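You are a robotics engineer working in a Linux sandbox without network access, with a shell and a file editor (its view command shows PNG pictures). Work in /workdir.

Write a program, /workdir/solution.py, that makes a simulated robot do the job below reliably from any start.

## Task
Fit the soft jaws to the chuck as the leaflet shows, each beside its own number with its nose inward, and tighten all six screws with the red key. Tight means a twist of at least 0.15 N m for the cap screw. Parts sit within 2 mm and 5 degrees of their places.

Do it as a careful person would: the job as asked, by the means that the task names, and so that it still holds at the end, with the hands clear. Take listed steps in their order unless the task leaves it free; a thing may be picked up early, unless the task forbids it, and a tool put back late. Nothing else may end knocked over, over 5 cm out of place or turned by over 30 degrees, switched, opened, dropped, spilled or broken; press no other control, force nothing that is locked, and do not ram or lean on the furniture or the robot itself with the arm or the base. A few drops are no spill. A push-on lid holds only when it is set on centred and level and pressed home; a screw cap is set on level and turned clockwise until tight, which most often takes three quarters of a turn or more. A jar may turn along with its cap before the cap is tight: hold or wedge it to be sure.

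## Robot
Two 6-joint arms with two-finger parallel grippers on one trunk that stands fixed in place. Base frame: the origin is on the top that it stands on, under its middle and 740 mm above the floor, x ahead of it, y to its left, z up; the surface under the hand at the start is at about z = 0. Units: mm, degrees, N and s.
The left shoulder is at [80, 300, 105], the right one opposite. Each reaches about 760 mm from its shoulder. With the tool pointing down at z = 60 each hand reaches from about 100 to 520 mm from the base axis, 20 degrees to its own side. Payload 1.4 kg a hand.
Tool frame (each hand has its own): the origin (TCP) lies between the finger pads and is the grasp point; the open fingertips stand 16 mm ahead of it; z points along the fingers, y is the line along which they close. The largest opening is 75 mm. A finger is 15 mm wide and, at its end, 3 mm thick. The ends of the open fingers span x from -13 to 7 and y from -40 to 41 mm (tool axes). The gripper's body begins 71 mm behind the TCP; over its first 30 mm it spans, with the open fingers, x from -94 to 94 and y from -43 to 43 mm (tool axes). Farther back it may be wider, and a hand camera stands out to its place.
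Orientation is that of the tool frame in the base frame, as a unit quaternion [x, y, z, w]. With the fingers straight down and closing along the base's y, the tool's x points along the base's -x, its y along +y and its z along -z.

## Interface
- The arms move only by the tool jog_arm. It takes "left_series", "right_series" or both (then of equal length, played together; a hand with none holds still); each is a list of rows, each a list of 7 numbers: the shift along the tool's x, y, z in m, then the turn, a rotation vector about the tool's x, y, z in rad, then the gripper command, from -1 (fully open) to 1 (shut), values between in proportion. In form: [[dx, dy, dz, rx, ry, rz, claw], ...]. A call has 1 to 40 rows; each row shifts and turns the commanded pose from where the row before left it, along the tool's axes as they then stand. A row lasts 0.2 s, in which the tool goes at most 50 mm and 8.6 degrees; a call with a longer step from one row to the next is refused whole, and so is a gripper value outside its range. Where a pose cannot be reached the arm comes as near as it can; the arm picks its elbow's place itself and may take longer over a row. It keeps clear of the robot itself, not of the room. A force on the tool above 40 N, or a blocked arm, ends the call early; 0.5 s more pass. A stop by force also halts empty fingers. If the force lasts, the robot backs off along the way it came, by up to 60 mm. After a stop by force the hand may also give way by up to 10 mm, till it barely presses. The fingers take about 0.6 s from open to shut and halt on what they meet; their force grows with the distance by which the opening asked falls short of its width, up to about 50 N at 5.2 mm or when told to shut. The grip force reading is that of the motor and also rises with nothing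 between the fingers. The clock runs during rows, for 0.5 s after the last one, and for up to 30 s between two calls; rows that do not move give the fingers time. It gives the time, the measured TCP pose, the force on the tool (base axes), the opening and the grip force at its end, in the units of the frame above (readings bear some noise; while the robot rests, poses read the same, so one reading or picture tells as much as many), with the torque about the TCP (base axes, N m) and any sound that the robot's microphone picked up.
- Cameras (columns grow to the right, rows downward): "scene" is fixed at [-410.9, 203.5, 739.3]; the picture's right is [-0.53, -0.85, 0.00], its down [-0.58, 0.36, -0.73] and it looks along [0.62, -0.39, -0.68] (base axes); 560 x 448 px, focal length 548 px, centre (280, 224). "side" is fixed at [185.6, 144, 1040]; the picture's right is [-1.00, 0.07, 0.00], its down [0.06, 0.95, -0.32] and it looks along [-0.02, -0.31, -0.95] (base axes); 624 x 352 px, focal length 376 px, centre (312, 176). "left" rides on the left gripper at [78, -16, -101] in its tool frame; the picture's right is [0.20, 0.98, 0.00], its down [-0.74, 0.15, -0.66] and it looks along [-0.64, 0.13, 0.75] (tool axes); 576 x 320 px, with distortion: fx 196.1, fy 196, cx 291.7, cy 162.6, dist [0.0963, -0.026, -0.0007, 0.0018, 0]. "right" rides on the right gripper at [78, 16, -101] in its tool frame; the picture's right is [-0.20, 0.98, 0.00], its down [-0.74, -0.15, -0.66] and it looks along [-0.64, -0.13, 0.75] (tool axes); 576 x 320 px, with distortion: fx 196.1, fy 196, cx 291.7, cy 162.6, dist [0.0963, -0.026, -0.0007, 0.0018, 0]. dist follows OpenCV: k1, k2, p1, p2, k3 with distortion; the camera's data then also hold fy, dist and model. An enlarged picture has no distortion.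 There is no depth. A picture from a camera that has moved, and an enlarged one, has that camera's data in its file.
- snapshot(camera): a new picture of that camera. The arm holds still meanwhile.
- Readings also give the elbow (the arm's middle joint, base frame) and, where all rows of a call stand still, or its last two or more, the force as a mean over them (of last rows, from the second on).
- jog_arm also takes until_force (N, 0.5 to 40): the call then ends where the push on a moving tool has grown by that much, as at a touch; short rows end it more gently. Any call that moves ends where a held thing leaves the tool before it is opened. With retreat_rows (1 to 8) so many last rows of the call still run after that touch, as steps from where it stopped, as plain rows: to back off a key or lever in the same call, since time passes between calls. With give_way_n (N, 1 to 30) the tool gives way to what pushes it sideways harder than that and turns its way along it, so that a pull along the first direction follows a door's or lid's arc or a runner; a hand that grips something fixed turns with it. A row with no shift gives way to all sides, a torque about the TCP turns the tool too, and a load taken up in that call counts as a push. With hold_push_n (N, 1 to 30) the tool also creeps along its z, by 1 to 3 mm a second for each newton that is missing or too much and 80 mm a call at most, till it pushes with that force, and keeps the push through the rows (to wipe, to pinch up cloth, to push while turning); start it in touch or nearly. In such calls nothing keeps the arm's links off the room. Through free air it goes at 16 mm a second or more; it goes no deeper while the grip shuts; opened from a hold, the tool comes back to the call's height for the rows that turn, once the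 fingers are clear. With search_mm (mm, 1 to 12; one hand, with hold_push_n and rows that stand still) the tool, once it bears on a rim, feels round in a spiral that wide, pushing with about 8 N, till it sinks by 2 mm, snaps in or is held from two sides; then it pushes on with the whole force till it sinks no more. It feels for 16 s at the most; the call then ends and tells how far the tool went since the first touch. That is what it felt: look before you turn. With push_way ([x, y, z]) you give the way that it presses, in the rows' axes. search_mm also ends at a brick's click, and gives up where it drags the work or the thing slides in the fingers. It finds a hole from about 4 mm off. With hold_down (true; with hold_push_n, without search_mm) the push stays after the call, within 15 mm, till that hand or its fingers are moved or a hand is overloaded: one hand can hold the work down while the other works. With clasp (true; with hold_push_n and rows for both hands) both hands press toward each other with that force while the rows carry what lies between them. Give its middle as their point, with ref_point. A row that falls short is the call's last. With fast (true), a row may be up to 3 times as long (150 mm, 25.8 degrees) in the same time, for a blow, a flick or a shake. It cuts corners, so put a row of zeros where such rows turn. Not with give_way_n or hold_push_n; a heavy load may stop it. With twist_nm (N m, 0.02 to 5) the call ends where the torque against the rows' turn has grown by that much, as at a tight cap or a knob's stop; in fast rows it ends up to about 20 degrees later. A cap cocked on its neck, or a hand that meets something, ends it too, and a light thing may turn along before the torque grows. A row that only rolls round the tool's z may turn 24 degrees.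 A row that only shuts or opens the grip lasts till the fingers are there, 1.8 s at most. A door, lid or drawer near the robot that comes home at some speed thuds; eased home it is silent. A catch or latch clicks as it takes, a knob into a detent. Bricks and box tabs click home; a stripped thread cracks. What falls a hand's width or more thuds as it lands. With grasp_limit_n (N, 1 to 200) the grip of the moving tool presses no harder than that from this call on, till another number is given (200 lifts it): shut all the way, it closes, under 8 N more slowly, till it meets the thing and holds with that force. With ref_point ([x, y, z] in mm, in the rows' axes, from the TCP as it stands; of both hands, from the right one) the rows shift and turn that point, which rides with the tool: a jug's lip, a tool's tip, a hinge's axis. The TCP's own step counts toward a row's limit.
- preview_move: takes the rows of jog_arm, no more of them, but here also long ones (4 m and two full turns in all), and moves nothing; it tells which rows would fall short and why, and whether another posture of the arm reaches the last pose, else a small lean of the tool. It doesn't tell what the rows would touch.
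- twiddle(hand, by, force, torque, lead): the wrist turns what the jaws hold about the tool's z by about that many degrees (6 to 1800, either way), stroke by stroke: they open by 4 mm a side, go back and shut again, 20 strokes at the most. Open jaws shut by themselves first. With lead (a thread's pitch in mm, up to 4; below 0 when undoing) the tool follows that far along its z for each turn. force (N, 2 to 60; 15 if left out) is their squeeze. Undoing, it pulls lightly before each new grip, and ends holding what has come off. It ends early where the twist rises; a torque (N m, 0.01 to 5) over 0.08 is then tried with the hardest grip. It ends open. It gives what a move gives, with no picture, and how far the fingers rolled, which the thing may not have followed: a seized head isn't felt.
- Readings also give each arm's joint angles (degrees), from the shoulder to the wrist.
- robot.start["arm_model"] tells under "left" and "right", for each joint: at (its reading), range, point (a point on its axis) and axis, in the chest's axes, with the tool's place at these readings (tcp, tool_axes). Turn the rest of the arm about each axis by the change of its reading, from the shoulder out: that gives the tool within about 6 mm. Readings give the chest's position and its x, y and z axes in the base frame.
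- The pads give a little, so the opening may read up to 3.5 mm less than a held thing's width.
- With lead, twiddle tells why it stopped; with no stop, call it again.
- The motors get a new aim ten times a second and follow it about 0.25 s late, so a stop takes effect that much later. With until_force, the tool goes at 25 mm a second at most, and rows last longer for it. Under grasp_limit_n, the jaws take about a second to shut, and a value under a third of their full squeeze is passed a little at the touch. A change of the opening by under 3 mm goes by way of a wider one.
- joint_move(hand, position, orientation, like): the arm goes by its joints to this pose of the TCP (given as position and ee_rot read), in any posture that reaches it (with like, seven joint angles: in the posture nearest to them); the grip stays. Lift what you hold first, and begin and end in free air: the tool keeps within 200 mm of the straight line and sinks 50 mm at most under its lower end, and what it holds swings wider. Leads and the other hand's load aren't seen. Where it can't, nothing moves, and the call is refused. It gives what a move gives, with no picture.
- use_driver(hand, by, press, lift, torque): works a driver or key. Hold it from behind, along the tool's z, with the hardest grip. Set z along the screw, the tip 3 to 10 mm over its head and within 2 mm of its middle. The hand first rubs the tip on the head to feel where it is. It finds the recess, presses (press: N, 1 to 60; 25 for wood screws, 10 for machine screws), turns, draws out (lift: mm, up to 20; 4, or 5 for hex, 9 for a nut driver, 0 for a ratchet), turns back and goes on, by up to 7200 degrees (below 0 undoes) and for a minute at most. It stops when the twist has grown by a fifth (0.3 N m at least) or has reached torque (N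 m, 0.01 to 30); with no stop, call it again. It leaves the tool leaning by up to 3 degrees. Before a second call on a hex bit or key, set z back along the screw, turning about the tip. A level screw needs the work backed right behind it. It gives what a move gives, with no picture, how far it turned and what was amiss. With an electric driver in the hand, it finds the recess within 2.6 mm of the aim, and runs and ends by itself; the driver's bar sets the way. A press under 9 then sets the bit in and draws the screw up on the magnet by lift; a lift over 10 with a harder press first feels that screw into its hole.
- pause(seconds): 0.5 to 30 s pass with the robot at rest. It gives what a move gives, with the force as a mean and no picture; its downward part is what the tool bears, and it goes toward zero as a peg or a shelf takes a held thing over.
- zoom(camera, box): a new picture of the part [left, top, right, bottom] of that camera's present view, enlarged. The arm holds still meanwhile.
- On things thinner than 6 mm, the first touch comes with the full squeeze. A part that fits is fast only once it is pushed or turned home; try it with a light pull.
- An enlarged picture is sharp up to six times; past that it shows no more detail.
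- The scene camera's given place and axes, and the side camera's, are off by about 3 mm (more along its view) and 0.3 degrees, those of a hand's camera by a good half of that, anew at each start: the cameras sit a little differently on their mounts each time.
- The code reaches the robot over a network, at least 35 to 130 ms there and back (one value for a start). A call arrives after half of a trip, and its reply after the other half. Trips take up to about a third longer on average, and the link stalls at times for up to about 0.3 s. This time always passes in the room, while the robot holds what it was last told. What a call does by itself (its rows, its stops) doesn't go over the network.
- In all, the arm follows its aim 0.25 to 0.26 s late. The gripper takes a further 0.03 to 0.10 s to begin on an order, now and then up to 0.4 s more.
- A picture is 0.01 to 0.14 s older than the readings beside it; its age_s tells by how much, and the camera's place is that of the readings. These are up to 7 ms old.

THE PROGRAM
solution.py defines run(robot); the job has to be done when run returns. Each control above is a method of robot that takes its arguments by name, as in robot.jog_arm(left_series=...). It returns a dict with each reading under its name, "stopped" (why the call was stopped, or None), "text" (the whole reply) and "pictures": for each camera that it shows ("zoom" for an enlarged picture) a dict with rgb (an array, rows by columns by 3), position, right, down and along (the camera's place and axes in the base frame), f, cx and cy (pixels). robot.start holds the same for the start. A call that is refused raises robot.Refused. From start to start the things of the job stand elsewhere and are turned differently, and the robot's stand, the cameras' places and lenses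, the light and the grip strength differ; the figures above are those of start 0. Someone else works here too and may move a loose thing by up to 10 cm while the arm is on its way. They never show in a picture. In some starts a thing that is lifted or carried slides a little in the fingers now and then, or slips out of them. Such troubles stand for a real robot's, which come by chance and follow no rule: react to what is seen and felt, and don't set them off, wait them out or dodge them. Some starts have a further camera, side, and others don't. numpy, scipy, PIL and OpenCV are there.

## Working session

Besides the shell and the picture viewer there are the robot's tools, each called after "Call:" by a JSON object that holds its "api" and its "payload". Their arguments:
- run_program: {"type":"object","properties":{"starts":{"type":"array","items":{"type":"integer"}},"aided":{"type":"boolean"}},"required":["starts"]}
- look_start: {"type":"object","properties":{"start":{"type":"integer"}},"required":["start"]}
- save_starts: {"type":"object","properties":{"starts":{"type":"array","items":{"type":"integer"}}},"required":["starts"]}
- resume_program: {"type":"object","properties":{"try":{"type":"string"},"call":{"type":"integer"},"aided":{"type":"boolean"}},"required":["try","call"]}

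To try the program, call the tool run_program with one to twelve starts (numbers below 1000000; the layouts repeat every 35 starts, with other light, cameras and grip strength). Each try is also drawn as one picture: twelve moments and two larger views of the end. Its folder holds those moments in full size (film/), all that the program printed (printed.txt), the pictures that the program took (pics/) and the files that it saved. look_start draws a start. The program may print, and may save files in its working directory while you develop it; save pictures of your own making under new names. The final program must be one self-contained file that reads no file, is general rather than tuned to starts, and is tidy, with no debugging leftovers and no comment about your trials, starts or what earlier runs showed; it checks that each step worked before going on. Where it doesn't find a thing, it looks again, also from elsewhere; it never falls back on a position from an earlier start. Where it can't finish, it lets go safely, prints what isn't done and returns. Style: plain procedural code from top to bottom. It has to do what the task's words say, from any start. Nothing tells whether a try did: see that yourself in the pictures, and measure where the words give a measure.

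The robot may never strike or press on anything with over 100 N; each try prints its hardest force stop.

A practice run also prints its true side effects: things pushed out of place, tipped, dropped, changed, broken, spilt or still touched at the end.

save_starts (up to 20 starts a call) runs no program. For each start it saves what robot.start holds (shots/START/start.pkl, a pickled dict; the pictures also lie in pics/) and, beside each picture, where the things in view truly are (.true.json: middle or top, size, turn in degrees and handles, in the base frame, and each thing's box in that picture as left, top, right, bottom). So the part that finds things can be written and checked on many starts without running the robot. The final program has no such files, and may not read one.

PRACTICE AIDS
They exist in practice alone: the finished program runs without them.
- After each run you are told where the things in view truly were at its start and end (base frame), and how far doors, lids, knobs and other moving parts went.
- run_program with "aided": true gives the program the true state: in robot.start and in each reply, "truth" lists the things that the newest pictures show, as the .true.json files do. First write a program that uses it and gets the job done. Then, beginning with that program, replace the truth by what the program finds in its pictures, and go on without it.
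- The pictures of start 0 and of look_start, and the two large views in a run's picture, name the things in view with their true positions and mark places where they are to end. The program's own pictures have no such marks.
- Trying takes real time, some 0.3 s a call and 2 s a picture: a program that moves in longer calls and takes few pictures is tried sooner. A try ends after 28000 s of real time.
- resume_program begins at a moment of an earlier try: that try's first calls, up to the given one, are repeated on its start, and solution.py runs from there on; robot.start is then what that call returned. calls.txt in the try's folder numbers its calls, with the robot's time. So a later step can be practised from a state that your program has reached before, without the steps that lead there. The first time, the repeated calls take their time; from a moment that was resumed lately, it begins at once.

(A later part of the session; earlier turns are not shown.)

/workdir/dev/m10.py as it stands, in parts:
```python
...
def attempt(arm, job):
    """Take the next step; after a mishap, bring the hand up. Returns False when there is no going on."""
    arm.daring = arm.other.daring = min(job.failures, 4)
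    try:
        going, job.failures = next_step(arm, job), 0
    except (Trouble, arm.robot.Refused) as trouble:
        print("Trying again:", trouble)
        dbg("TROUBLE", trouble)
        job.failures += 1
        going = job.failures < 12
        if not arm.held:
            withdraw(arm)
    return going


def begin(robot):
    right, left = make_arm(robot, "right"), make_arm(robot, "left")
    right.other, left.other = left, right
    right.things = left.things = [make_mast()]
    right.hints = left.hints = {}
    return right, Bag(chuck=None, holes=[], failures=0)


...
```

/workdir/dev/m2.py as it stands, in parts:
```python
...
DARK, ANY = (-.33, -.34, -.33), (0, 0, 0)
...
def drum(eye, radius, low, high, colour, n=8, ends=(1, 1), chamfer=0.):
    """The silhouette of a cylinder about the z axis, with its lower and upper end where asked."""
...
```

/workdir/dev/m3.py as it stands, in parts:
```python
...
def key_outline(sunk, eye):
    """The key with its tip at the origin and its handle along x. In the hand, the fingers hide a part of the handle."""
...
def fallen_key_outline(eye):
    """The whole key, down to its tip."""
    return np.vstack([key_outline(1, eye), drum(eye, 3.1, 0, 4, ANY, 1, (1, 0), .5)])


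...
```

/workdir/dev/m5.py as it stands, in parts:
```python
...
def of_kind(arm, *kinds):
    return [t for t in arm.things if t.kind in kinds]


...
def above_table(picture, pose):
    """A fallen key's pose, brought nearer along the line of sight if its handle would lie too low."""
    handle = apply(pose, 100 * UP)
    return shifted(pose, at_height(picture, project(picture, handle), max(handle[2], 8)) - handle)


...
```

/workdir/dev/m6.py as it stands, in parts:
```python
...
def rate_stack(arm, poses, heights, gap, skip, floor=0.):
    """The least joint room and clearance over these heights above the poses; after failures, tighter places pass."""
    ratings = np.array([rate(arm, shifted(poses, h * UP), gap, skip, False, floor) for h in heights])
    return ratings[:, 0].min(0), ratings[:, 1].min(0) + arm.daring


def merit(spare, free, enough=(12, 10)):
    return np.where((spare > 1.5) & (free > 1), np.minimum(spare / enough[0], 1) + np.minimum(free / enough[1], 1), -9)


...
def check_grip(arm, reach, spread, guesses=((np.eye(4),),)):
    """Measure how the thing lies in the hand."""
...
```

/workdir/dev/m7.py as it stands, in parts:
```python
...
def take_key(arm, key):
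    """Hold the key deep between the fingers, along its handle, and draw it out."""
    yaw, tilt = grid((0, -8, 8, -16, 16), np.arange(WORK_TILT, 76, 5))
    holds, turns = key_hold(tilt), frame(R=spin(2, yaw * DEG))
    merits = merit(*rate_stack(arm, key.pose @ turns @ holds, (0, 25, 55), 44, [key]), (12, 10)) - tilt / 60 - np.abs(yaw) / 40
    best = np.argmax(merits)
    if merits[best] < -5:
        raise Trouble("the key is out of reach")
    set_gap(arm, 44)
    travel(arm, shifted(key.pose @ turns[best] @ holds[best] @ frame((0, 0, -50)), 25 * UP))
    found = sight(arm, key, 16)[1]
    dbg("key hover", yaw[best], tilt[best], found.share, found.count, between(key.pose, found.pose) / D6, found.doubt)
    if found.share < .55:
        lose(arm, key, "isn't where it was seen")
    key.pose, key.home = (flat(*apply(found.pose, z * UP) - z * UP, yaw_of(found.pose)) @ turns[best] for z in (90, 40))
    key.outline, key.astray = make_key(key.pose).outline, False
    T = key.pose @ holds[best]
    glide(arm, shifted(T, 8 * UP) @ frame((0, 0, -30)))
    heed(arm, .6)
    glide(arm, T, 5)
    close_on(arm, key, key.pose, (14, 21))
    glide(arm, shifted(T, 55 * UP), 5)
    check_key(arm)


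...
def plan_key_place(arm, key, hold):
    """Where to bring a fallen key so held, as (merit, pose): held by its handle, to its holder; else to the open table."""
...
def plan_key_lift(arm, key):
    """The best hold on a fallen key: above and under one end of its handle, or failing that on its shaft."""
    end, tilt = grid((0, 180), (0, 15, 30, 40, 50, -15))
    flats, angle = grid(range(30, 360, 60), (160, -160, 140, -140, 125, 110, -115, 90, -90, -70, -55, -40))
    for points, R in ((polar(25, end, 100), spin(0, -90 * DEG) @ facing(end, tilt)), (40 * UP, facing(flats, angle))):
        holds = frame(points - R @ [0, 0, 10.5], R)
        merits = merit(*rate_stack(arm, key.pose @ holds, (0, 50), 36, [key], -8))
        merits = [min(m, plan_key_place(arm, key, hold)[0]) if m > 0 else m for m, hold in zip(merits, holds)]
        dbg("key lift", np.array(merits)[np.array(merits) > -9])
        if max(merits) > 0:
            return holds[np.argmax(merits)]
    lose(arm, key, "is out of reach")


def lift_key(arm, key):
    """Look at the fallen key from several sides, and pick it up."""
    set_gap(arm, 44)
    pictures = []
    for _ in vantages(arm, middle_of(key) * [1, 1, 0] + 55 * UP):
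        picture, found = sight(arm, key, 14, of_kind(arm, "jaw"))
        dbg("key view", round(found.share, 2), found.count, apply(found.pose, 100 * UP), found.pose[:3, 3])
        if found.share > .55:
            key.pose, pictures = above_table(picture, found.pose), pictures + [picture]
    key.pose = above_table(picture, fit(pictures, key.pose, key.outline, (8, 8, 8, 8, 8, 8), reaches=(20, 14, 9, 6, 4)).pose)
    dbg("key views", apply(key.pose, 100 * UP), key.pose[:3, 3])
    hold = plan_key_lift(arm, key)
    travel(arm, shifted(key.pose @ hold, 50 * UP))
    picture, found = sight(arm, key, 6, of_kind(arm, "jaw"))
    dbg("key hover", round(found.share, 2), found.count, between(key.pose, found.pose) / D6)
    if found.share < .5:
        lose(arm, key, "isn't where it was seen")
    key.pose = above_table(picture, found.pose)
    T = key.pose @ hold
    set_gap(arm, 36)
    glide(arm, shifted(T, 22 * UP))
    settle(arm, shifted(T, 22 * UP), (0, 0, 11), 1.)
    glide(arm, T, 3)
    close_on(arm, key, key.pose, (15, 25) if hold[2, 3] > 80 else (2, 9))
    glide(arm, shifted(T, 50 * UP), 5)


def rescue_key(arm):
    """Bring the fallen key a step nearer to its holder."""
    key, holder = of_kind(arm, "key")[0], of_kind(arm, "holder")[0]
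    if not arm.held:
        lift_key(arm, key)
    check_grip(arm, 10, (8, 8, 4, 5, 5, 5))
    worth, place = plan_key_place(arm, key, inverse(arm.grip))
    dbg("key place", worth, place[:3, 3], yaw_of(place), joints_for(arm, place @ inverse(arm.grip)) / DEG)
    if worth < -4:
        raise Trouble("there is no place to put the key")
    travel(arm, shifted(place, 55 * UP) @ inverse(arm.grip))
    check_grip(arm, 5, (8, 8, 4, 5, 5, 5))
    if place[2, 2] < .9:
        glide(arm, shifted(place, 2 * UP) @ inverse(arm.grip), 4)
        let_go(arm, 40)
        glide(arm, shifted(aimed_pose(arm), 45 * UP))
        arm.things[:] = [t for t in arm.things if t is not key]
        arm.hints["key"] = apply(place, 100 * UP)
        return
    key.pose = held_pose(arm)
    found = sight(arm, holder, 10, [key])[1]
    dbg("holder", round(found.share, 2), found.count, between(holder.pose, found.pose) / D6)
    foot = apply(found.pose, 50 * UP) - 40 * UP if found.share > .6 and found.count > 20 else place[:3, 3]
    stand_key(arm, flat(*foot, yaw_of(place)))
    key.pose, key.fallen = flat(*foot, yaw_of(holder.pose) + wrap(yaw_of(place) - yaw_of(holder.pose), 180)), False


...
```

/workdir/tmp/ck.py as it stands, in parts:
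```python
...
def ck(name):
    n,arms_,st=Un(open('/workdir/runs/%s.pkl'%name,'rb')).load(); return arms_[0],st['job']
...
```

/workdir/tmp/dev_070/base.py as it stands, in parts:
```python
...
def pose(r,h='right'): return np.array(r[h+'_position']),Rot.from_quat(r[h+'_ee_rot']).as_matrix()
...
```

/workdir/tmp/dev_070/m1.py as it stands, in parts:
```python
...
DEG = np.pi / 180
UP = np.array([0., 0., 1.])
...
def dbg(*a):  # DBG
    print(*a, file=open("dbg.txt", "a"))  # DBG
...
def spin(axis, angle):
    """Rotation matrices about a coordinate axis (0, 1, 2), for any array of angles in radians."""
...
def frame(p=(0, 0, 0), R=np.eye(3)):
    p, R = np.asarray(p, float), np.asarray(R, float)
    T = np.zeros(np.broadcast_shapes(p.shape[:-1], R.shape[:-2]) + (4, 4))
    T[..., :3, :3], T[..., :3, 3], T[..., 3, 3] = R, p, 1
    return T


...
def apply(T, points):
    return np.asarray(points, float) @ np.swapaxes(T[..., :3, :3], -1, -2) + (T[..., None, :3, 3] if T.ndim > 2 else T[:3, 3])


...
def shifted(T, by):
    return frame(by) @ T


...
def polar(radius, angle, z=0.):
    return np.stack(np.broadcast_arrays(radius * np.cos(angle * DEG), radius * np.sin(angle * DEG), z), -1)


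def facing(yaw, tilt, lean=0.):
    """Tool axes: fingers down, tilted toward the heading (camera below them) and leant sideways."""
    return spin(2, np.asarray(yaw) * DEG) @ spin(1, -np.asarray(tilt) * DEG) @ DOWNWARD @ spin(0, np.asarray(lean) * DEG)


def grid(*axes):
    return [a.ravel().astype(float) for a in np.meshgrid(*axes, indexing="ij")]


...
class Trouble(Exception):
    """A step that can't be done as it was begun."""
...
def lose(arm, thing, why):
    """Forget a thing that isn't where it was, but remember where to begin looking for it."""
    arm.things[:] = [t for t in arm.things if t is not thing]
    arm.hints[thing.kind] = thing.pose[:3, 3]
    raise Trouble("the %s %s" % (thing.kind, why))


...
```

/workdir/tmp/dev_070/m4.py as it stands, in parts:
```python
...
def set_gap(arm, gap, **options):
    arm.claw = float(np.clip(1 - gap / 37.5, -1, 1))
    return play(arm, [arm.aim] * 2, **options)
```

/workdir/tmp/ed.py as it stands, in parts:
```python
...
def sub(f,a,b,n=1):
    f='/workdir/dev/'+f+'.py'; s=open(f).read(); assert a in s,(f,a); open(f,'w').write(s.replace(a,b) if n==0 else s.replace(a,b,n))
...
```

```bash
cd /workdir/runs; ls | tail -32 | tr '\n' ' '; for d in 066_* 070_*; do echo $d $(grep -c "Trying again" $d/printed.txt) $(wc -l < $d/calls.txt) $(tail -1 $d/calls.txt | cut -c1-50); done; cat 070_start101/printed.txt | cut -c1-150 | head -40; cat ../dev/m9.py
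```

```text
066_start111 066_start39 066_start63 066_start65 066_start67 066_start69 066_start79 066_start86 066_start87 066_start93 066_start96 067_start111 068_start111 069_start111 070_start101 070_start116 070_start126 070_start142 070_start144 070_start146 070_start147 070_start153 070_start155 070_start157 070_start160 070_start164 071_start101 071_start116 071_start63 071_start69 071_start87 071_start96 066_start111 0 1021 1021 1878.6 s jog_arm
066_start39 2 1186 1186 2093.1 s jog_arm
066_start63 1 1186 1186 2171.2 s jog_arm
066_start65 1 1097 1097 1896.0 s jog_arm
066_start67 0 1080 1080 1930.2 s jog_arm
066_start69 2 1207 1207 2098.5 s jog_arm
066_start79 0 1046 1046 1860.3 s jog_arm
066_start86 1 1078 1078 1931.4 s jog_arm
066_start87 12 1826 1826 2739.3 s jog_arm
066_start93 0 983 983 1771.3 s jog_arm
066_start96 1 1000 1000 1787.4 s jog_arm
070_start101 13 592 592 754.0 s jog_arm
070_start116 16 1080 1080 1225.9 s jog_arm
070_start126 2 1410 1410 2303.5 s jog_arm
070_start142 0 1031 1031 1846.1 s jog_arm
070_start144 2 1119 1119 1996.8 s jog_arm
070_start146 1 1126 1126 1981.8 s jog_arm
070_start147 0 1138 1138 1984.0 s jog_arm
070_start153 7 1293 1293 2224.7 s jog_arm
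070_start155 0 1039 1039 1924.0 s jog_arm
070_start157 6 1509 1509 2456.8 s jog_arm
070_start160 3 1268 1268 2162.9 s jog_arm
070_start164 0 1002 1002 1883.7 s jog_arm
Trying again: the screw slipped from the fingers
Trying again: the screw isn't where it was seen
Trying again: the screw isn't where it was seen
Trying again: the screw isn't where it was seen
Trying again: the screw isn't where it was seen
Trying again: the screw is out of reach
Trying again: the screw isn't where it was seen
Trying again: the screw isn't where it was seen
Trying again: the screw isn't where it was seen
Trying again: the screw isn't where it was seen
Trying again: the screw isn't where it was seen
Trying again: the screw isn't where it was seen
Trying again: the screw isn't where it was seen
Not done: 0 jaws aren't fitted, 1 screws aren't in and 6 aren't tight.
from m8 import *

# ---------------------------------------------------------------- the screws

COUNTERBORE = 6.8


def screw_hold(angle, askew=0, shank=False):
    """The tool's pose in a screw's frame when the fingertips hold its head or shank, at this angle to its axis."""
    R = facing(0, angle) @ spin(2, askew * DEG)
    return frame([0, 0, 9 if shank else 31.5] - R @ [0, 0, 12.5 if shank else 11], R)


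def plan_put(arm, hole, hold):
    """The best yaw at which to bring a screw so held into this hole: (merit, yaw)."""
    turns = np.arange(-150, 151, 10)
    yaws = bearing_of(arm, mouth_of(hole)) + turns
    poses = frame(mouth_of(hole), spin(2, yaws * DEG)) @ hold
    across = np.abs(np.sin((yaws - yaw_of(hole.jaw.pose)) * DEG))
    merits = merit(*rate_stack(arm, poses, (18, -20), 20, [hole.jaw]), (12, 8)) - np.abs(turns) / 600 - across / 5
    return merits.max(), yaws[np.argmax(merits)]


def plan_pick(arm, screw, hole):
    """The best way to take this screw, for that hole if one is given: (merit, its pose turned to the hand, hold, opening)."""
    poses, best = screw.pose @ frame(R=spin(2, np.arange(0, 360, 7.5) * DEG)), (-5., None, None, None)
    for_hole = grid((False,), (10, 20, 0, 30, 40, 50, 60, 70, -15, -30, -40, -50, -60), (0,))
    anyhow = grid((False, True), (-50, 45, 25, 5, -30, 90, 100, 75, 115, 60, 130, -90, -105, -75, -120), (0, 20, -20, 38, -38))
    upended = grid((True,), (-155, 155, -145, 145, -135), (0,))
    for shank, angle, askew in zip(*(for_hole if hole else upended if screw.pose[2, 2] < -.9 else anyhow)):
        hold = screw_hold(angle, askew, shank)
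        awkward = abs(angle - 10) / 100 if hole else abs(askew) / 70 + .7 * (abs(angle) > 50) + .3 * shank
        put = -9 if 2 - awkward < best[0] or shank and abs(angle) < 65 else plan_put(arm, hole, hold)[0] if hole else 2
        for gap in np.array([30, 22]) - 7 * shank if put - awkward > best[0] else ():
            tools = poses @ hold
            aside = np.abs(joints_for(arm, tools)[:, 5]) / DEG / 500 + 2 * np.abs(tools[:, 2, 1]) + (30 - gap) / 60
            merits = np.minimum(merit(*rate_stack(arm, tools, (0, 40), gap, [screw], -8), (10, 8)) - aside, put) - awkward
            if merits.max() > best[0]:
                best = merits.max(), poses[np.argmax(merits)], hold, gap
    return best


def inspect_screw(arm, screw, hover):
    """Look at a screw from a side from which most of it shows, and from the hover pose; make out anew how it rests."""
    point, pictures = middle_of(screw), []
    sides = frame(point, spin(2, np.array([50, -50, 35, -35, 20, -20]) * arm.dice.choice((-1, 1)) * DEG)) @ frame(15 * UP - point) @ hover
    spare, free = rate(arm, sides)
    others, q = viewpoints(arm, point, (15, 0, 75), range(-105, 106, 15), (0, 15, 30, 45), (-25, 0, 25), 10)
    sides = np.vstack([sides[(spare > 1) & (free > 10)], others[np.argsort(span(q, joints_for(arm, hover)) + arm.dice.uniform(0, 30, len(q)))]])
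    axis = apply(screw.pose, np.linspace(screw.sunk + 5, SCREW - 3, 3)[:, None] * UP)[:, None]
    lines = axis + np.linspace(.04, 1, 40)[:, None] * ((sides @ arm.mount)[:, None, None, :3, 3] - axis)
    shown = (distance(lines, [t for t in arm.things if t is not screw]).min(-1) > 2).sum(-1)
    dbg("   views", shown[:9], shown.max(initial=0))
    for T in list(sides[np.argsort(-shown, kind="stable")[:1]]) + [hover]:
        travel(arm, T)
        pictures.append(screw_view(arm, point, 30))
    seen = make_out_screw(arm, pictures, point, 16, [screw]) or make_out_screw(arm, pictures[:1], point, 16, [screw])
    if not seen or distance(middle_of(seen), [s for s in of_kind(arm, "screw") if s is not screw]) < 2:
        lose(arm, screw, "isn't where it was seen")
    vars(screw).update(vars(seen))


def take_screw(arm, screw, hole):
    for _ in range(3):
        pose, hold, gap = plan_pick(arm, screw, hole)[1:]
        if pose is None:
            lose(arm, screw, "is out of reach")
        dbg("pick", pose[:3, 3], joints_for(arm, pose @ hold) / DEG, "angle", round(np.arcsin(hold[0, 2]) / DEG), gap)
        set_gap(arm, 44)
        inspect_screw(arm, screw, shifted(pose @ hold, 45 * UP))
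        bend = np.cross(pose[:3, 2], screw.pose[:3, 2])
        if np.linalg.norm(bend) < 14 * DEG and pose[:3, 2] @ screw.pose[:3, 2] > 0:
            pose = frame(screw.pose[:3, 3], turn(bend) @ pose[:3, :3])
            if merit(*rate_stack(arm, (pose @ hold)[None], (0, 20), gap - 4, [screw], -10))[0] > 0:
                break
    else:
        raise Trouble("a screw can't be gripped")
    T = pose @ hold
    set_gap(arm, gap)
    glide(arm, shifted(T, 16 * UP))
    settle(arm, shifted(T, 16 * UP), (0, 0, 11), 1.)
    glide(arm, T, 3)
    dbg("at grasp", between(T, true_pose(arm)) / D6)
    close_on(arm, screw, pose, (9.3, 14.5) if hole else (4, 16.5))
    arm.grip = inverse(frame(hold[:3, 3] + (inverse(pose) @ true_pose(arm) - hold)[:3, 3] * [1, 0, 1], hold[:3, :3]))
    glide(arm, shifted(T, 45 * UP))
    vars(screw).update(vars(make_screw(pose)))
    check_load(arm)


def peck_in(arm, floor, yaw):
    """Set the tip on the floor of the counterbore, each time where the hole is likeliest to be, till it goes in."""
    ray = unit(tip_of(arm) - (true_pose(arm) @ arm.mount)[:3, 3])
    errors = arm.dice.normal(0, .7, (1500, 3)) + arm.dice.normal(0, 1.3, (1500, 1)) * ray
    near = np.linalg.norm(errors[:300, None, :2] - errors[:, :2], axis=2) < 1
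    belief, drift = np.ones(len(errors)), np.zeros(3)
    for k in range(9):
        guess = floor - np.r_[errors[np.argmax(near @ belief), :2], belief @ errors[:, 2] / belief.sum()]
        spot = guess - drift
        steer(arm, straight(arm, spot[2] + 3.5, yaw))
        settle(arm, flat(*spot + 3.5 * UP, yaw) @ inverse(arm.grip), arm.grip[:3, 3], .6, 2)
        above = tip_of(arm)  # DBG
        steer(arm, [station(spot + z * UP, yaw, push) for z, push in ((2, 0), (.5, 1), (0, 4), (0, 7), (0, 7))])
        tip = tip_of(arm)
        dbg("   peck", k, *[spin(2, -yaw * DEG) @ (p - floor) for p in (guess, above, tip)])
        if goes_on_down(arm, spot[2], yaw):
            return True
        miss = tip + errors - floor
        belief *= (np.exp(-(miss[:, 2] / 1.2) ** 2 / (k + 1)) + .02) * np.where(np.hypot(miss[:, 0], miss[:, 1]) < 1, .2, 1)
        drift += .4 * np.clip(tip - guess, -1, 1) * [1, 1, 0]
    return False


def hole_is_empty(arm, hole):
    """Whether a picture from here shows the hole without a screw's head; None if it doesn't tell."""
    picture, on_jaw = sight(arm, hole.jaw, 7, of_kind(arm, "screw"))
    head = make_screw(on_jaw.pose @ frame((hole.x, 0, 31.3 + PROUD - SCREW)), SCREW - PROUD)
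    found = locate(prepare(picture, arm.mount), head, [head.pose], 1, (.5, .5, 2, 1, 1, 1), False)
    dbg("   in hole", round(on_jaw.share, 2), on_jaw.count, between(hole.jaw.pose, on_jaw.pose) / D6, round(found.share, 2), found.count, (inverse(on_jaw.pose) @ found.pose)[:3, 3], darkness(picture, head))
    if on_jaw.share > .7 and on_jaw.count > 35:
        return bool(found.share < .5 or darkness(picture, head) > .55)


def check_hole(arm, hole):
    """See that the screw is in its hole; where that is in doubt, look from elsewhere."""
    verdicts = []
    for _ in vantages(arm, mouth_of(hole)):
        verdicts.append(hole_is_empty(arm, hole))
        if False in verdicts:
            return
    if True in verdicts:
        screw, hole.screw = hole.screw, None
        lose(arm, screw, "isn't in its hole")


def note_home(screw, hole):
    vars(screw).update(vars(make_screw(frame(mouth_of(hole) + (PROUD - SCREW) * UP), SCREW - PROUD)))
    screw.placed, hole.screw = True, screw
    return screw


def put_screw(arm, chuck, hole):
    """Feel the held screw into its hole, let it drop home and see that it is there."""
    screw, jaw = arm.held, hole.jaw
    yaw = plan_put(arm, hole, inverse(arm.grip))[1]
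    above = flat(*mouth_of(hole) + 18 * UP, yaw) @ inverse(arm.grip)
    travel(arm, above)
    check_load(arm)
    screw.pose = held_pose(arm)
    found = sight(arm, jaw, 6, of_kind(arm, "screw"))[1]
    dbg("jaw", round(found.share, 2), found.count, between(jaw.pose, found.pose) / D6, "yaw", round(wrap(yaw - yaw_of(jaw.pose))))
    if found.share < .45:
        check_seat(arm, chuck, jaw)
        travel(arm, above)
    mouth = apply(found.pose, (hole.x, 0, 30)) if found.share > .6 and found.count > 40 else mouth_of(hole)
    steer(arm, [station(mouth + z * UP, yaw) for z in (13, 8, 4)])
    settle(arm, flat(*mouth + 4 * UP, yaw) @ inverse(arm.grip), arm.grip[:3, 3])
    if not peck_in(arm, mouth - COUNTERBORE * UP, yaw):
        steer(arm, straight(arm, mouth[2] + 18, yaw))
        raise Trouble("a screw doesn't find its hole")
    steer(arm, straight(arm, mouth[2] - 19, yaw))
    dbg("   release", spin(2, -yaw * DEG) @ (tip_of(arm) - mouth))
    let_go(arm, 21)
    note_home(screw, hole)
    glide(arm, shifted(aimed_pose(arm), 20 * UP))
    set_gap(arm, 44)
    check_hole(arm, hole)


def lay_screw(arm):
    """Put the held screw down in the open: standing if it is held from above, else lying with its head toward the robot.

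    One that is held from its tip is left on the rim of its head, to tip over.
    """
    spots, way = open_spots(arm, arm.held), inverse(arm.grip)[:3, 2]
    turned, lying = spin(2, -np.arctan2(way[1], way[0])), way[2] > -.6
    rise = (np.arcsin(way[2]) - 24 * DEG) * (way[2] > .67)
    rest = frame((6 + 18.5 * np.sin(rise)) * UP, spin(1, 86 * DEG + rise) @ turned) @ frame(-17.5 * UP) if lying else frame(R=turned)
    k, yaw = grid(range(len(spots)), range(-180, 180, 15))
    tools = frame(spots[k.astype(int)], spin(2, (bearing_of(arm, spots.T)[k.astype(int)] + yaw) * DEG)) @ rest @ inverse(arm.grip)
    merits = merit(*rate_stack(arm, tools, (0, 40), 24, [], -8)) + lying * np.minimum(np.abs(yaw), 165) / 50 - k / 12
    dbg("lay screw", merits.max(), yaw[np.argmax(merits)], tools[np.argmax(merits)][:3, 3])
    if merits.max() < -4:
        raise Trouble("there is no place to put a screw down")
    T = tools[np.argmax(merits)]
    if not lying:
        return set_down(arm, T @ arm.grip)
    travel(arm, shifted(T, 40 * UP))
    glide(arm, shifted(T, 10 * UP))
    glide(arm, T, 2.5)
    let_go(arm, 24)
    glide(arm, shifted(T, 40 * UP))


def fell_in(arm, holes):
    """Whether a screw that was lost right over one of these holes has dropped into it."""
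    for hole in holes if "screw" in arm.hints else ():
        if np.linalg.norm((arm.hints["screw"] - mouth_of(hole))[:2]) < 25:
            set_gap(arm, 44)
            verdicts = [hole_is_empty(arm, hole) for _ in vantages(arm, mouth_of(hole))]
            if verdicts.count(False) > 1 + verdicts.count(True):
                arm.things.append(note_home(Bag(), hole))
                return True
    return False


def find_screws(arm, chuck):
    """Look for the missing screws where one was last seen, then all about."""
    chuck.strewn |= "screw" in arm.hints and arm.hints["screw"][2] > CHUCK_TOP
    if "screw" not in arm.hints or not survey(arm, arm.hints.pop("screw"), 200, spot_screws, 4):
        survey(arm, np.mean([t.pose[:3, 3] for t in of_kind(arm, "chuck", "block")], 0), 430, spot_screws, 12)


def set_a_screw(arm, chuck, holes):
    """Bring one screw a step nearer to the first of these holes that it can be brought to."""
    if not arm.held:
        if len(of_kind(arm, "screw")) < 6:
            if fell_in(arm, holes):
                return
            find_screws(arm, chuck)
        loose = [screw for screw in of_kind(arm, "screw") if not screw.placed]
        if not loose:
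            raise Trouble("a screw isn't found")
        for purpose in holes + [None]:
            merits = [plan_pick(arm, screw, purpose)[0] + arm.dice.uniform(0, .2) for screw in loose]
            if max(merits) > -4:
                break
        take_screw(arm, loose[np.argmax(merits)], purpose)
        holes = [purpose] + holes if purpose else []
    arm.held.tries += 1
    for hole in holes if arm.held.tries < 4 else ():
        if plan_put(arm, hole, inverse(arm.grip))[0] > -5:
            return put_screw(arm, chuck, hole)
    lay_screw(arm)


def list_holes(arm, jaws):
    """The six holes, first those that take a screw from the fewest sides."""
    holes = [Bag(jaw=jaw, x=x, screw=None, turned=0., tight=False, tries=0) for jaw in jaws for x in (HOLE, -HOLE)]
    return sorted(holes, key=lambda hole: sum(plan_put(arm, hole, screw_hold(angle))[0] for angle in (-60, -50, -40, 60)))
```

```bash
cd /workdir/tmp; cat > z13.py <<'E'
from ed import *
sub('m3','''    """The whole key, down to its tip."""
    return np.vstack([key_outline(1, eye), drum(eye, 3.1, 0, 4, ANY, 1, (1, 0), .5)])''','''    """The whole key. Its tip counts threefold, as little else tells how the shaft leans."""
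    return np.vstack([key_outline(1, eye)] + 3 * [drum(eye, 3.2, 0, 4, ANY, 1, (1, 0), .5)])''')
sub('m7','''    flats, angle = grid(range(30, 360, 60), (160, -160, 140, -140, 125, 110, -115, 90, -90, -70, -55, -40))
    for points, R in ((polar(25, end, 100), spin(0, -90 * DEG) @ facing(end, tilt)), (40 * UP, facing(flats, angle))):
        holds = frame(points - R @ [0, 0, 10.5], R)
        merits = merit(*rate_stack(arm, key.pose @ holds, (0, 50), 36, [key], -8))
        merits = [min(m, plan_key_place(arm, key, hold)[0]) if m > 0 else m for m, hold in zip(merits, holds)]
        dbg("key lift", np.array(merits)[np.array(merits) > -9])
        if max(merits) > 0:
            return holds[np.argmax(merits)]
    lose(arm, key, "is out of reach")
''','''    flats, angle, height = grid(range(30, 360, 60), np.r_[-160:-39:8, 88:161:8], (40, 22))
    for points, R, gap in ((polar(25, end, 100), spin(0, -90 * DEG) @ facing(end, tilt), 36), (height[:, None] * UP, facing(flats, angle), 26)):
        holds = frame(points - R @ [0, 0, 10.5], R)
        merits = merit(*rate_stack(arm, key.pose @ holds, (0, 50), gap, [key], -8)) + holds[:, 2, 3] / 200
        tops = np.argsort(-merits)[:10]
        merits = [min(merits[k], plan_key_place(arm, key, holds[k])[0]) if merits[k] > 0 else -9 for k in tops]
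        dbg("key lift", np.array(merits))
        if max(merits) > 0:
            return holds[tops[np.argmax(merits)]], gap
    raise Trouble("the fallen key is out of reach")
''')
sub('m7','''    """The best hold on a fallen key: above and under one end of its handle, or failing that on its shaft."""''',
'''    """The best hold on a fallen key, and the opening for it: above and under one end of its handle, or failing that on its shaft."""''')
sub('m7','''            key.pose, pictures = above_table(picture, found.pose), pictures + [picture]
''','''            key.pose, pictures = above_table(picture, found.pose), pictures + [picture]
    if not pictures:
        lose(arm, key, "isn't where it was seen")
''')
sub('m7','''    hold = plan_key_lift(arm, key)
''','''    hold, gap = plan_key_lift(arm, key)
''')
sub('m7','''    T = key.pose @ hold
    set_gap(arm, 36)
''','''    T = key.pose @ hold
    set_gap(arm, gap)
''')
sub('m7','''    check_grip(arm, 5, (8, 8, 4, 5, 5, 5))
''','''    check_grip(arm, 10, (8, 8, 4, 5, 5, 5), leans)
''')
sub('m7','''    check_grip(arm, 10, (8, 8, 4, 5, 5, 5))
''','''    leans = [[frame(100 * UP, spin(0, lean * DEG)) @ frame(-100 * UP)] for lean in range(-8, 9, 2)]
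    check_grip(arm, 10, (8, 8, 4, 5, 5, 5), leans)
''')
sub('m10','''        job.failures += 1
        going = job.failures < 12
''','''        job.failures, job.mishaps = job.failures + 1, job.mishaps + 1
        going = job.failures < 12 and job.mishaps < 36
''')
sub('m10','holes=[], failures=0)','holes=[], failures=0, mishaps=0)')
E
python z13.py; cat > z14.py <<'E'
from ck import *
import m7,time
for run,s in (('116',2),('96',2),('87',2),('69',2),('63',2),('101',2)):
  for dar in (0,4):
    A,job=ck('071_start%s/s%d'%(run,s)); key=of_kind(A,'key')[0]; A.daring=dar
    key.pose=shifted(key.pose,(9-apply(key.pose,100*UP)[2])*UP); m7.dbg=lambda *a:print(run,dar,*a); t0=time.time()
    try:
        h,g=plan_key_lift(A,key); print('   hold',h[:3,3].round(),(key.pose@h)[:3,2].round(2),round(time.time()-t0,1)); break
    except Trouble as t: print(t)
E
python z14.py; cat ../dev/dbg.py; grep -n "def drive" -B2 -A40 build.py | head -80; cat ck.py
```

```text
116 0 key lift [-9 -9 -9 -9 -9 -9 -9 -9 -9 -9]
116 0 key lift [ 1.24  1.08  0.78 -9.   -9.   -9.   -9.   -9.   -9.   -9.  ]
   hold [ 0. 10. 39.] [ 0.03  0.02 -1.  ] 0.1
96 0 key lift [-9 -9 -9 -9 -9 -9 -9 -9 -9 -9]
96 0 key lift [-9.04  0.98  1.3   0.93  1.29 -9.   -9.   -9.   -9.   -9.  ]
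   hold [-9.  5. 37.] [ 0.71  0.5  -0.49] 0.1
87 0 key lift [-9 -9 -9 -9 -9 -9 -9 -9 -9 -9]
87 0 key lift [ 1.68  1.2   0.77 -9.   -9.   -9.   -9.   -9.   -9.   -9.  ]
   hold [ 0.  7. 32.] [ 0.66 -0.33 -0.68] 0.1
69 0 key lift [-9 -9 -9 -9 -9 -9 -9 -9 -9 -9]
69 0 key lift [-9 -9 -9 -9 -9 -9 -9 -9 -9 -9]
the fallen key is out of reach
69 4 key lift [-9 -9 -9 -9 -9 -9 -9 -9 -9 -9]
69 4 key lift [-9 -9 -9 -9 -9 -9 -9 -9 -9 -9]
the fallen key is out of reach
63 0 key lift [-9 -9 -9 -9 -9 -9 -9 -9 -9 -9]
63 0 key lift [-9.04  1.81 -9.04  1.73  1.73  1.62 -9.04  1.73  1.73 -9.04]
   hold [ 0.  8. 34.] [ 0.5  -0.58 -0.64] 0.3
101 0 key lift [ 2.    2.    2.    2.    2.    2.    1.74  1.92 -9.   -9.  ]
   hold [ 25.  10. 100.] [-0.05  0.03 -1.  ] 0.1
import sys; sys.path.insert(0,'/workdir/tmp')
from m2 import *
from mont import mont
import pickle
np.set_printoptions(precision=2,suppress=True,linewidth=200)
def draw(pic,items=(),s=1,text='',hid=True,gamma=1):
    im=cv2.resize(pic.rgb[...,::-1],None,fx=s,fy=s,interpolation=cv2.INTER_CUBIC)
    if gamma!=1: im=(255*(im/255.)**gamma).astype('u1')
    if hid:
        cs,_=cv2.findContours(cv2.resize(pic.hidden,None,fx=s,fy=s,interpolation=cv2.INTER_NEAREST),cv2.RETR_LIST,cv2.CHAIN_APPROX_SIMPLE); cv2.drawContours(im,cs,-1,(255,0,255),1)
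    for k,(T,M) in enumerate(items):
        for a in lay_outline(pic,T,M)[2]: cv2.circle(im,(int(((a[0]+.5)*s-.5)*16),int(((a[1]+.5)*s-.5)*16)),12,[(0,255,0),(0,255,255),(255,255,0),(0,128,255)][k%4],-1,cv2.LINE_AA,4)
    if text: cv2.putText(im,text,(4,16),0,0.5,(0,255,255),1)
    return im
def bundle(views,maker,par,free,rounds=4,reaches=(5,2.5,2.5),spread=(20,)*6,weak=1.2):
    par=dict(par)
    def get(p,v,pic):
        M=maker(**p,**(v[2] if len(v)>2 else {})); return M(inverse(inverse(pic.pose)@v[1])[:3,3]) if callable(M) else M
    priors=[v[1].copy() for v in views]
    for rd in range(rounds):
        H=np.eye(len(free))*1; b=np.zeros(len(free)); gg=[]
        for v,pr in zip(views,priors):
            f=fit(v[0],pr,maker(**par,**(v[2] if len(v)>2 else {})),spread,start=v[1],reaches=reaches,weak=weak); T=v[1]=f.pose; gg.append(f.share)
            if not f.found: continue
            Js=[];Jp=[];R=[];Wt=[]
            for pic,P,q,n,w,idx in f.found:
                M=get(par,v,pic); Ms=[get({**par,k:par[k]+.01},v,pic) for k in free]
                r,J=edge_slopes(pic,T,M[idx,:3],q,n)
                Jp.append(J); Js.append(np.array([((m[idx,:3]-M[idx,:3])*J[:,:3]).sum(1)/.01 for m in Ms]).T); R.append(r); Wt.append(w/(1+(r/1.5)**2)**2)
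            Js,Jp,R,Wt=np.vstack(Js),np.vstack(Jp),np.concatenate(R),np.concatenate(Wt)
            tr=np.diag(1/np.r_[spread[:3],np.array(spread[3:])*DEG]**2)
            A=np.linalg.inv(Jp.T@(Jp*Wt[:,None])+tr); B=Js.T@(Jp*Wt[:,None])
            H+=Js.T@(Js*Wt[:,None])-B@A@B.T; b+=Js.T@(Wt*R)-B@A@(Jp.T@(Wt*R)-tr@between(pr,T))
        for k,x in zip(free,np.linalg.solve(H,b)): par[k]+=x
    print('share',np.array(gg),{k:round(float(par[k]),2) for k in free})
    print('sd',np.sqrt(np.diag(np.linalg.inv(H))).round(2))
    return par
from lg import *
from rec import *
def ck(name):
    n,arms_,st=Un(open('/workdir/runs/%s.pkl'%name,'rb')).load(); return arms_[0],st['job']
def who(A,q,gap=46,skip=()):
    out={}; all_=list(A.things)
    for t in all_:
        if any(t is s for s in skip): continue
        out[t.kind+str(len(out))]=round(float(min(distance(apply(true_pose(A,q),hand_beads(A,gap)[:,:3]),[t])-hand_beads(A,gap)[:,3]).min() if 0 else (distance(apply(true_pose(A,q),hand_beads(A,gap)[:,:3]),[t])-hand_beads(A,gap)[:,3]).min()))
    o=arm_as_thing(A.other)
    for k,s in enumerate(o.solids): out['other%d'%k]=round(float((distance(apply(true_pose(A,q),hand_beads(A,gap)[:,:3]),[Bag(pose=o.pose,solids=[s])])-hand_beads(A,gap)[:,3]).min()))
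    return {k:v for k,v in out.items() if v<60}
```

```bash
cd /workdir/runs/070_start101; ls; ls film | tr '\n' ' '; tail -5 calls.txt; grep -n snapshot calls.txt | tail -3; cat ../../tmp/x21.py | head -40
```

```text
calls.txt
film
film.png
pics
printed.txt
solution.py
00_0s.png 01_24s.png 02_66s.png 03_91s.png 04_138s.png 05_175s.png 06_248s.png 07_310s.png 08_426s.png 09_533s.png 10_694s.png 11_754s.png 588 738.0 s zoom
589 740.7 s jog_arm
590 746.9 s jog_arm
591 752.2 s jog_arm
592 754.0 s jog_arm
def dropper(A,job):
    job.chuck.strewn=False
    space=globals(); _put=put_screw; offs=[(0,22,10),(0,0,6)]; last=[None]
    def put_(arm,chuck,hole):
        if offs and last[0] is not hole:
            last[0]=hole; o=offs.pop(0)
            yaw=plan_put(arm,hole,inverse(arm.grip))[1]
            travel(arm,flat(*apply(hole.jaw.pose,np.array([hole.x,0,30])+o),yaw)@inverse(arm.grip))
            s=arm.held; let_go(arm,30); dbg('TEST DROP',o,s.pose[:3,3]); play(arm,[arm.aim]*5)
            record('wide',wide_view(arm),None,None)
            lose(arm,s,'was dropped for the test')
        return _put(arm,chuck,hole)
    space['put_screw']=put_
def all_in(A,job): return job.holes and all(h.screw for h in job.holes)
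```

```bash
cd /workdir/tmp; cat ../dev/rec.py; cat build.py | head -60; ls ../runs/071_start101
```

```text
"""Development helpers: call counting, checkpoints."""
import pickle, time, copy, types, sys, traceback
from m10 import *
np.set_printoptions(precision=2,suppress=True,linewidth=200)
NOW=[0]; LOG=[]
class Counted:
    def __init__(s,robot,n=0): s.r=robot; s.n=n; s.start=robot.start; s.Refused=robot.Refused
    def __getattr__(s,name):
        f=getattr(s.r,name)
        def g(**k):
            out=f(**k); s.n+=1; s.last=out; NOW[0]=s.n
            open('trace.txt','a').write('#%d %s %s\n%s\n'%(s.n,name,{a:(len(v) if a.endswith('series') else v) for a,v in k.items()},out['text'] if name!='zoom' else ''))
            if out.get('sound') or 'sound' in out['text'] or 'heard' in out['text']: dbg('  [call %d] SOUND'%s.n,[l for l in out['text'].split('\n') if 'sound' in l or 'heard' in l])
            return out
        return g
class Pk(pickle.Pickler):
    def persistent_id(s,o): return o.__name__ if isinstance(o,types.FunctionType) and o.__name__.endswith('_outline') else None
class Un(pickle.Unpickler):
    def persistent_load(s,n): return globals()[n]
    def find_class(s,m,n): return globals()[n] if n.endswith('_outline') else super().find_class(m,n)
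def save(name,robot,arms,**state):
    for a in arms: a.robot=None; a.reading={k:v for k,v in a.reading.items() if k!='pictures'}
    with open(name+'.pkl','wb') as f: Pk(f).dump((robot.n,arms,state))
    for a in arms: a.robot=robot
def load(path,robot):
    n,arms,state=Un(open(path,'rb')).load(); r=Counted(robot,n)
    for a in arms: a.robot=r
    return r,arms,state
def pack(pic):
    p=copy.copy(pic); p.blurs={}; p.rgb=cv2.imencode(".jpg",(pic.rgb if pic.rgb.dtype=="u1" else np.clip(np.exp(pic.rgb/40)-24.5,0,255).astype("u1"))[...,::-1],[1,96,cv2.IMWRITE_JPEG_SAMPLING_FACTOR,cv2.IMWRITE_JPEG_SAMPLING_FACTOR_444])[1]; p.hidden=cv2.imencode('.png',pic.hidden)[1]; return p
def record(tag,pic,thing,pose,**more): LOG.append(dict(tag=tag,pic=pack(pic),outline=thing.outline if thing else None,pose=pose,call=NOW[0],**more))
def dump():
    with open('log.pkl','ab') as f:
        for e in LOG: Pk(f).dump(e)
    LOG.clear()
def hook():
    space=globals(); _locate,_wide=locate,wide_view
    def locate_(picture,thing,poses,*a,**k):
        f=_locate(picture,thing,poses,*a,**k); record(thing.kind,picture,thing,f.pose.copy(),prior=poses[0].copy(),share=f.share); return f
    def wide_(arm):
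        p=_wide(arm); record('wide',p,None,None); return p
    space['locate'],space['wide_view']=locate_,wide_
def drive(robot,resume=None,steps=90,until=None,prep=None,most_bad=99):
    hook(); t0=time.time(); c0=time.process_time()
    if resume: robot,(A,L),S=load('/workdir/runs/'+resume+'.pkl',robot); job=S['job']; n0=int(resume.split('/s')[-1])+1
    else: robot=Counted(robot); A,job=begin(robot); n0=0
    if prep: prep(A,job)
    bad=0
    try:
        for n in range(n0,n0+steps):
            going=attempt(A,job); bad+=job.failures>0
            save('s%d'%n,robot,[A,A.other],job=job); dump()
            dbg('== step %d call %d at %.0f s cpu %.0f sim %.0f'%(n,robot.n,time.time()-t0,time.process_time()-c0,A.reading['time']))
            if not going: finish(A,job); break
            if bad>most_bad or until and until(A,job): break
        report(A,job)
    except Exception: traceback.print_exc(file=sys.stdout)
    finally: dump()
    return A,job
"""build.py clean | build.py dbg "<drive arguments>" [extra code file]"""
import re,sys,ast
def merged():
    parts=[]
    for k in range(1,11):
        s=open('/workdir/dev/m%d.py'%k).read()
        parts.append(re.sub(r'^from m\d+ import \*\n+','',s).strip('\n'))
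    return '\n\n\n'.join(parts)+'\n'
s=merged()
if sys.argv[1]=='clean':
    s=''.join(l for l in s.splitlines(True) if '# DBG' not in l and not l.strip().startswith('dbg('))
    s=open('/workdir/dev/head.txt').read()+s
    out=sys.argv[2] if len(sys.argv)>2 else '/workdir/solution.py'
else:
    s+='\n\n'+open('/workdir/dev/rec.py').read().replace('from m10 import *\n','')
    if len(sys.argv)>3: s+='\n'+open(sys.argv[3]).read()
    s+='\ndef run(robot): drive(robot,%s)\n'%sys.argv[2]
    out='/workdir/solution.py'
ast.parse(s); open(out,'w').write(s); print(out,len(s.splitlines()),'lines')
calls.txt
dbg.txt
film
film.png
log.pkl
pics
printed.txt
s0.pkl
s1.pkl
s2.pkl
s3.pkl
s4.pkl
s5.pkl
s6.pkl
solution.py
trace.txt
```

View /workdir/runs/070_start101/film/11_754s.png

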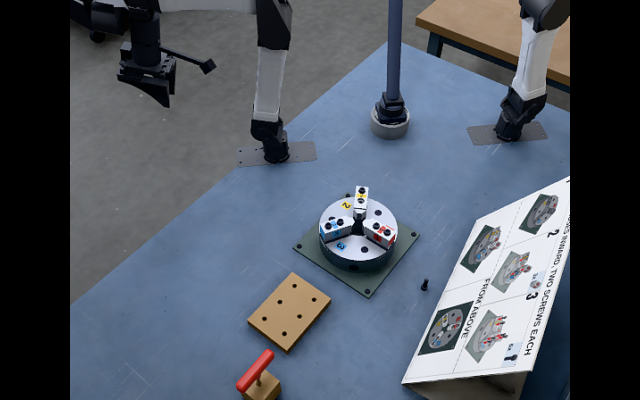

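```bash
cd /workdir; sed -n '/^def make_arm/,$p' dev/m1.py; sed -n '/^def check_seat/,/^def /p' dev/m8.py
```

```text
def make_arm(robot, hand):
    """Link lengths and camera mount from the robot's own description."""
    start = robot.start
    model, picture = start["arm_model"][hand], start["pictures"][hand]
    chest = np.array(start["chest position"], float)
    point, axis = np.array(model["point"], float), unit(np.array(model["axis"], float))
    axes = Rotation.from_matrix(np.array(model["tool_axes"]).T).as_matrix()
    wrist = point[5] + axis[5] * ((point[6] - point[5]) @ axis[5])
    upper, fore = point[3] - point[1], point[4] - point[3]
    arm = Bag(robot=robot, hand=hand, base=point[0, :2], height=point[1, 2] + chest[2],
              offset=np.linalg.norm((point[1] - point[0])[:2]), upper=np.linalg.norm(upper), fore=np.linalg.norm(fore),
              crook=model["at"][3] * DEG - np.arctan2(np.cross(upper, fore) @ axis[3], upper @ fore),
              neck=np.linalg.norm(wrist - point[4]), tcp=axes.T @ (np.array(model["tcp"]) - wrist))
    tool = frame(start[hand + "_position"], axes)
    arm.lens = {k: picture[k] for k in ("f", "cx", "cy", "dist")}
    arm.size = picture["rgb"].shape[1::-1]
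    arm.stated_mount = arm.mount = inverse(tool) @ camera_pose(picture)
    arm.bias, arm.sag, arm.lift = np.zeros(6), np.zeros(6), 0.
    arm.claw, arm.held, arm.samples, arm.blocked, arm.floor, arm.daring = -1., None, [], [], 105., 0
    arm.dice = np.random.default_rng(0)
    take_reading(arm, start)
    arm.aim, arm.way = arm.q.copy(), np.zeros(6)
    return arm


def forward(arm, q, links=False):
    q = np.asarray(q, float)
    yaw = spin(2, q[..., 0])

    def link(pitch, length):
        return length * (yaw @ spin(1, pitch))[..., 2]
    pitch = q[..., 1] + q[..., 2] + q[..., 3] - np.pi
    shoulder = np.r_[arm.base, arm.height] + arm.offset * yaw[..., 0]
    elbow = shoulder + link(q[..., 1], arm.upper)
    hinge = elbow + link(q[..., 1] + q[..., 2] - arm.crook, arm.fore)
    wrist = hinge - link(pitch, arm.neck)
    neck = yaw @ spin(1, pitch) @ DOWNWARD
    R = neck @ spin(0, q[..., 4]) @ spin(2, q[..., 5])
    T = frame(wrist + R @ arm.tcp, R)
    return (T, shoulder, elbow, hinge, wrist, neck) if links else T


def backward(arm, T):
    R = T[..., :3, :3]
    wrist = T[..., :3, 3] - R @ arm.tcp
    dx, dy = wrist[..., 0] - arm.base[0], wrist[..., 1] - arm.base[1]
    yaw = np.arctan2(dy, dx)
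    M = spin(2, -yaw) @ R
    pitch = np.arctan2(-M[..., 0, 2], -M[..., 2, 2])
    r = np.hypot(dx, dy) - arm.offset + arm.neck * np.sin(pitch)
    z = wrist[..., 2] - arm.height + arm.neck * np.cos(pitch)
    bend = np.arccos(np.clip((r * r + z * z - arm.upper ** 2 - arm.fore ** 2) / (2 * arm.upper * arm.fore), -1, 1))
    shoulder = np.arctan2(r, z) - np.arctan2(arm.fore * np.sin(bend), arm.upper + arm.fore * np.cos(bend))
    elbow = bend + arm.crook
    return np.stack([yaw, shoulder, elbow, wrap(pitch + np.pi - shoulder - elbow, 2 * np.pi),
                     np.arcsin(np.clip(-M[..., 1, 2], -1, 1)), np.arctan2(M[..., 1, 0], M[..., 1, 1])], -1)


def droop(arm, q):
    """Lever of the hand's weight about each joint, in units of 100 mm."""
    T, shoulder, elbow, hinge, wrist, neck = forward(arm, q, True)
    weight = wrist + 90 * T[..., :3, 2]

    def lever(point, axis):
        return -(np.cross(axis, weight - point))[..., 2] / 100
    zero = np.zeros(np.shape(q)[:-1])
    side = neck[..., 1]
    return np.stack([zero, lever(shoulder, side), lever(elbow, side), lever(hinge, side), lever(wrist, neck[..., 0]), zero], -1)


def true_pose(arm, q=None):
    q = arm.q if q is None else q
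    return shifted(forward(arm, q + arm.bias + arm.sag * droop(arm, q)), arm.lift * UP)


def joints_for(arm, T):
    """The joint readings at which the tool truly stands at T."""
    q = backward(arm, shifted(T, -arm.lift * UP))
    return q - arm.bias - arm.sag * droop(arm, q)


def bend_left(q):
    """How much farther the wrist bends down; on a stretched arm it isn't bent all the way."""
    return np.minimum(HIGH[3], 54 * DEG + .6 * q[..., 2]) - q[..., 3]


def room(q):
    """Degrees left to the nearest joint limit."""
    return np.minimum(np.minimum(q - LOW, HIGH - q).min(-1), bend_left(q)) / DEG


def take_reading(arm, reading):
    arm.reading = reading
    arm.q = backward(arm, read_pose(reading, arm.hand))
    arm.gap = reading[arm.hand + "_finger_gap"]


def lose(arm, thing, why):
    """Forget a thing that isn't where it was, but remember where to begin looking for it."""
    arm.things[:] = [t for t in arm.things if t is not thing]
    arm.hints[thing.kind] = thing.pose[:3, 3]
    raise Trouble("the %s %s" % (thing.kind, why))


def play(arm, aims, **options):
    """Send joint aims as rows of jog_arm. Returns why it stopped, or None."""
    path = [arm.aim]
    for q in aims:
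        n = 1
        while True:
            part = path[-1] + (q - path[-1]) * np.arange(n + 1)[:, None] / n
            T = forward(arm, part)
            D = inverse(T[:-1]) @ T[1:]
            if np.linalg.norm(D[:, :3, 3], axis=1).max() < 45 and np.linalg.norm(turn_of(D[:, :3, :3]), axis=1).max() < 8.3 * DEG:
                break
            n += 1
        path += list(part[1:])
    path = np.array(path)
    T = forward(arm, path)
    D = inverse(T[:-1]) @ T[1:]
    rows = np.c_[D[:, :3, 3] / 1000, turn_of(D[:, :3, :3]), np.full(len(D), arm.claw)].tolist()
    for k in range(0, len(rows), 40):
        reading = arm.robot.jog_arm(**{arm.hand + "_series": rows[k:k + 40]}, **options)
        take_reading(arm, reading)
        stop, dropped = reading["stopped"], arm.held and arm.gap < arm.held.width - 3.5
        if "out of reach" in reading["text"]: dbg("SHORT", [l for l in reading["text"].split("\n") if "out of reach" in l])  # DBG
        if "out of reach" in reading["text"]:
            stop = "out of reach"
        if stop or dropped:
            dbg("STOP", stop, arm.gap, arm.q / DEG)
            arm.aim, arm.way = arm.q.copy(), np.zeros(6)
        if dropped:
            thing, arm.held = arm.held, None
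            thing.pose, arm.claw = true_pose(arm) @ arm.grip, -.2
            play(arm, [arm.aim] * 2)
            lose(arm, thing, "slipped from the fingers")
        if stop:
            if not options or stop == "out of reach":
                arm.blocked.append(path[min(np.argmin(np.abs(path - arm.q).max(1)) + 1, len(path) - 1)])
            return stop
    for step in np.diff(path, axis=0):
        arm.way = np.clip(arm.way + step / SLACK, -1, 1)
    arm.aim = path[-1]
    return None


def camera_pose(picture):
    axes = np.c_[picture["right"], picture["down"], picture["along"]]
    return frame(picture["position"], Rotation.from_matrix(axes).as_matrix())


def lens_pixels(arm, X):
    """Pixels, in the hand camera's plain picture, of points given in its own frame."""
    x = X[..., :2] / np.maximum(X[..., 2:], 1)
    r2 = np.minimum((x * x).sum(-1, keepdims=True), 3.5)
    k = arm.lens["dist"]
    return arm.lens["f"] * x * (1 + k[0] * r2 + k[1] * r2 * r2) + [arm.lens["cx"], arm.lens["cy"]]


def zoom_box(size, pixels, pad):
    size = np.array(size, float)
    low, high = np.clip(pixels.min(0) - pad, 0, size), np.clip(pixels.max(0) + pad, 0, size)
    half = size / 2 * np.clip(((high - low) / size).max(), 1 / 6, 1)
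    middle = np.clip((low + high) / 2, half, size - half)
    return [int(round(v)) for v in np.r_[middle - half, middle + half]]


def look(arm, points=None, pad=8, box=None):
    """An enlarged picture of the hand camera that holds these points of the room."""
    pose = true_pose(arm) @ arm.mount
    if box is None:
        box = zoom_box(arm.size, lens_pixels(arm, apply(inverse(pose), points)), pad)
    picture = arm.robot.zoom(camera=arm.hand, box=box)["pictures"]["zoom"]
    return Bag(rgb=picture["rgb"], f=picture["f"], cx=picture["cx"], cy=picture["cy"], pose=pose, q=arm.q.copy(), gap=arm.gap)
def check_seat(arm, chuck, jaw):
    """See that the jaw sits on its tongue; where the picture is poor, look from elsewhere."""
    miss = None
    for _ in vantages(arm, middle_of(jaw)):
        on_jaw, on_chuck = make_out_jaw(view(arm, corners(jaw), 9), jaw, [jaw.pose], 5), sight(arm, chuck, 5, of_kind(arm, "jaw"))[1]
        if on_jaw:
            miss = between(seat_of(on_chuck if on_chuck.share > .55 else chuck, jaw.number), on_jaw.pose) / [2, 1.5, 2, 3 * DEG, 3 * DEG, 3 * DEG]
            dbg("seated", round(on_jaw.share, 2), round(on_chuck.share, 2), miss * [2, 1.5, 2, 3, 3, 3])
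            jaw.placed = bool(np.abs(miss).max() < 1)
            jaw.pose = seat_of(chuck, jaw.number) if jaw.placed else on_jaw.pose
            if jaw.placed:
                return
    if miss is None:
        lose(arm, jaw, "isn't seen on its seat")
    raise Trouble("a jaw doesn't sit")


def seat_jaw(arm, chuck):
```

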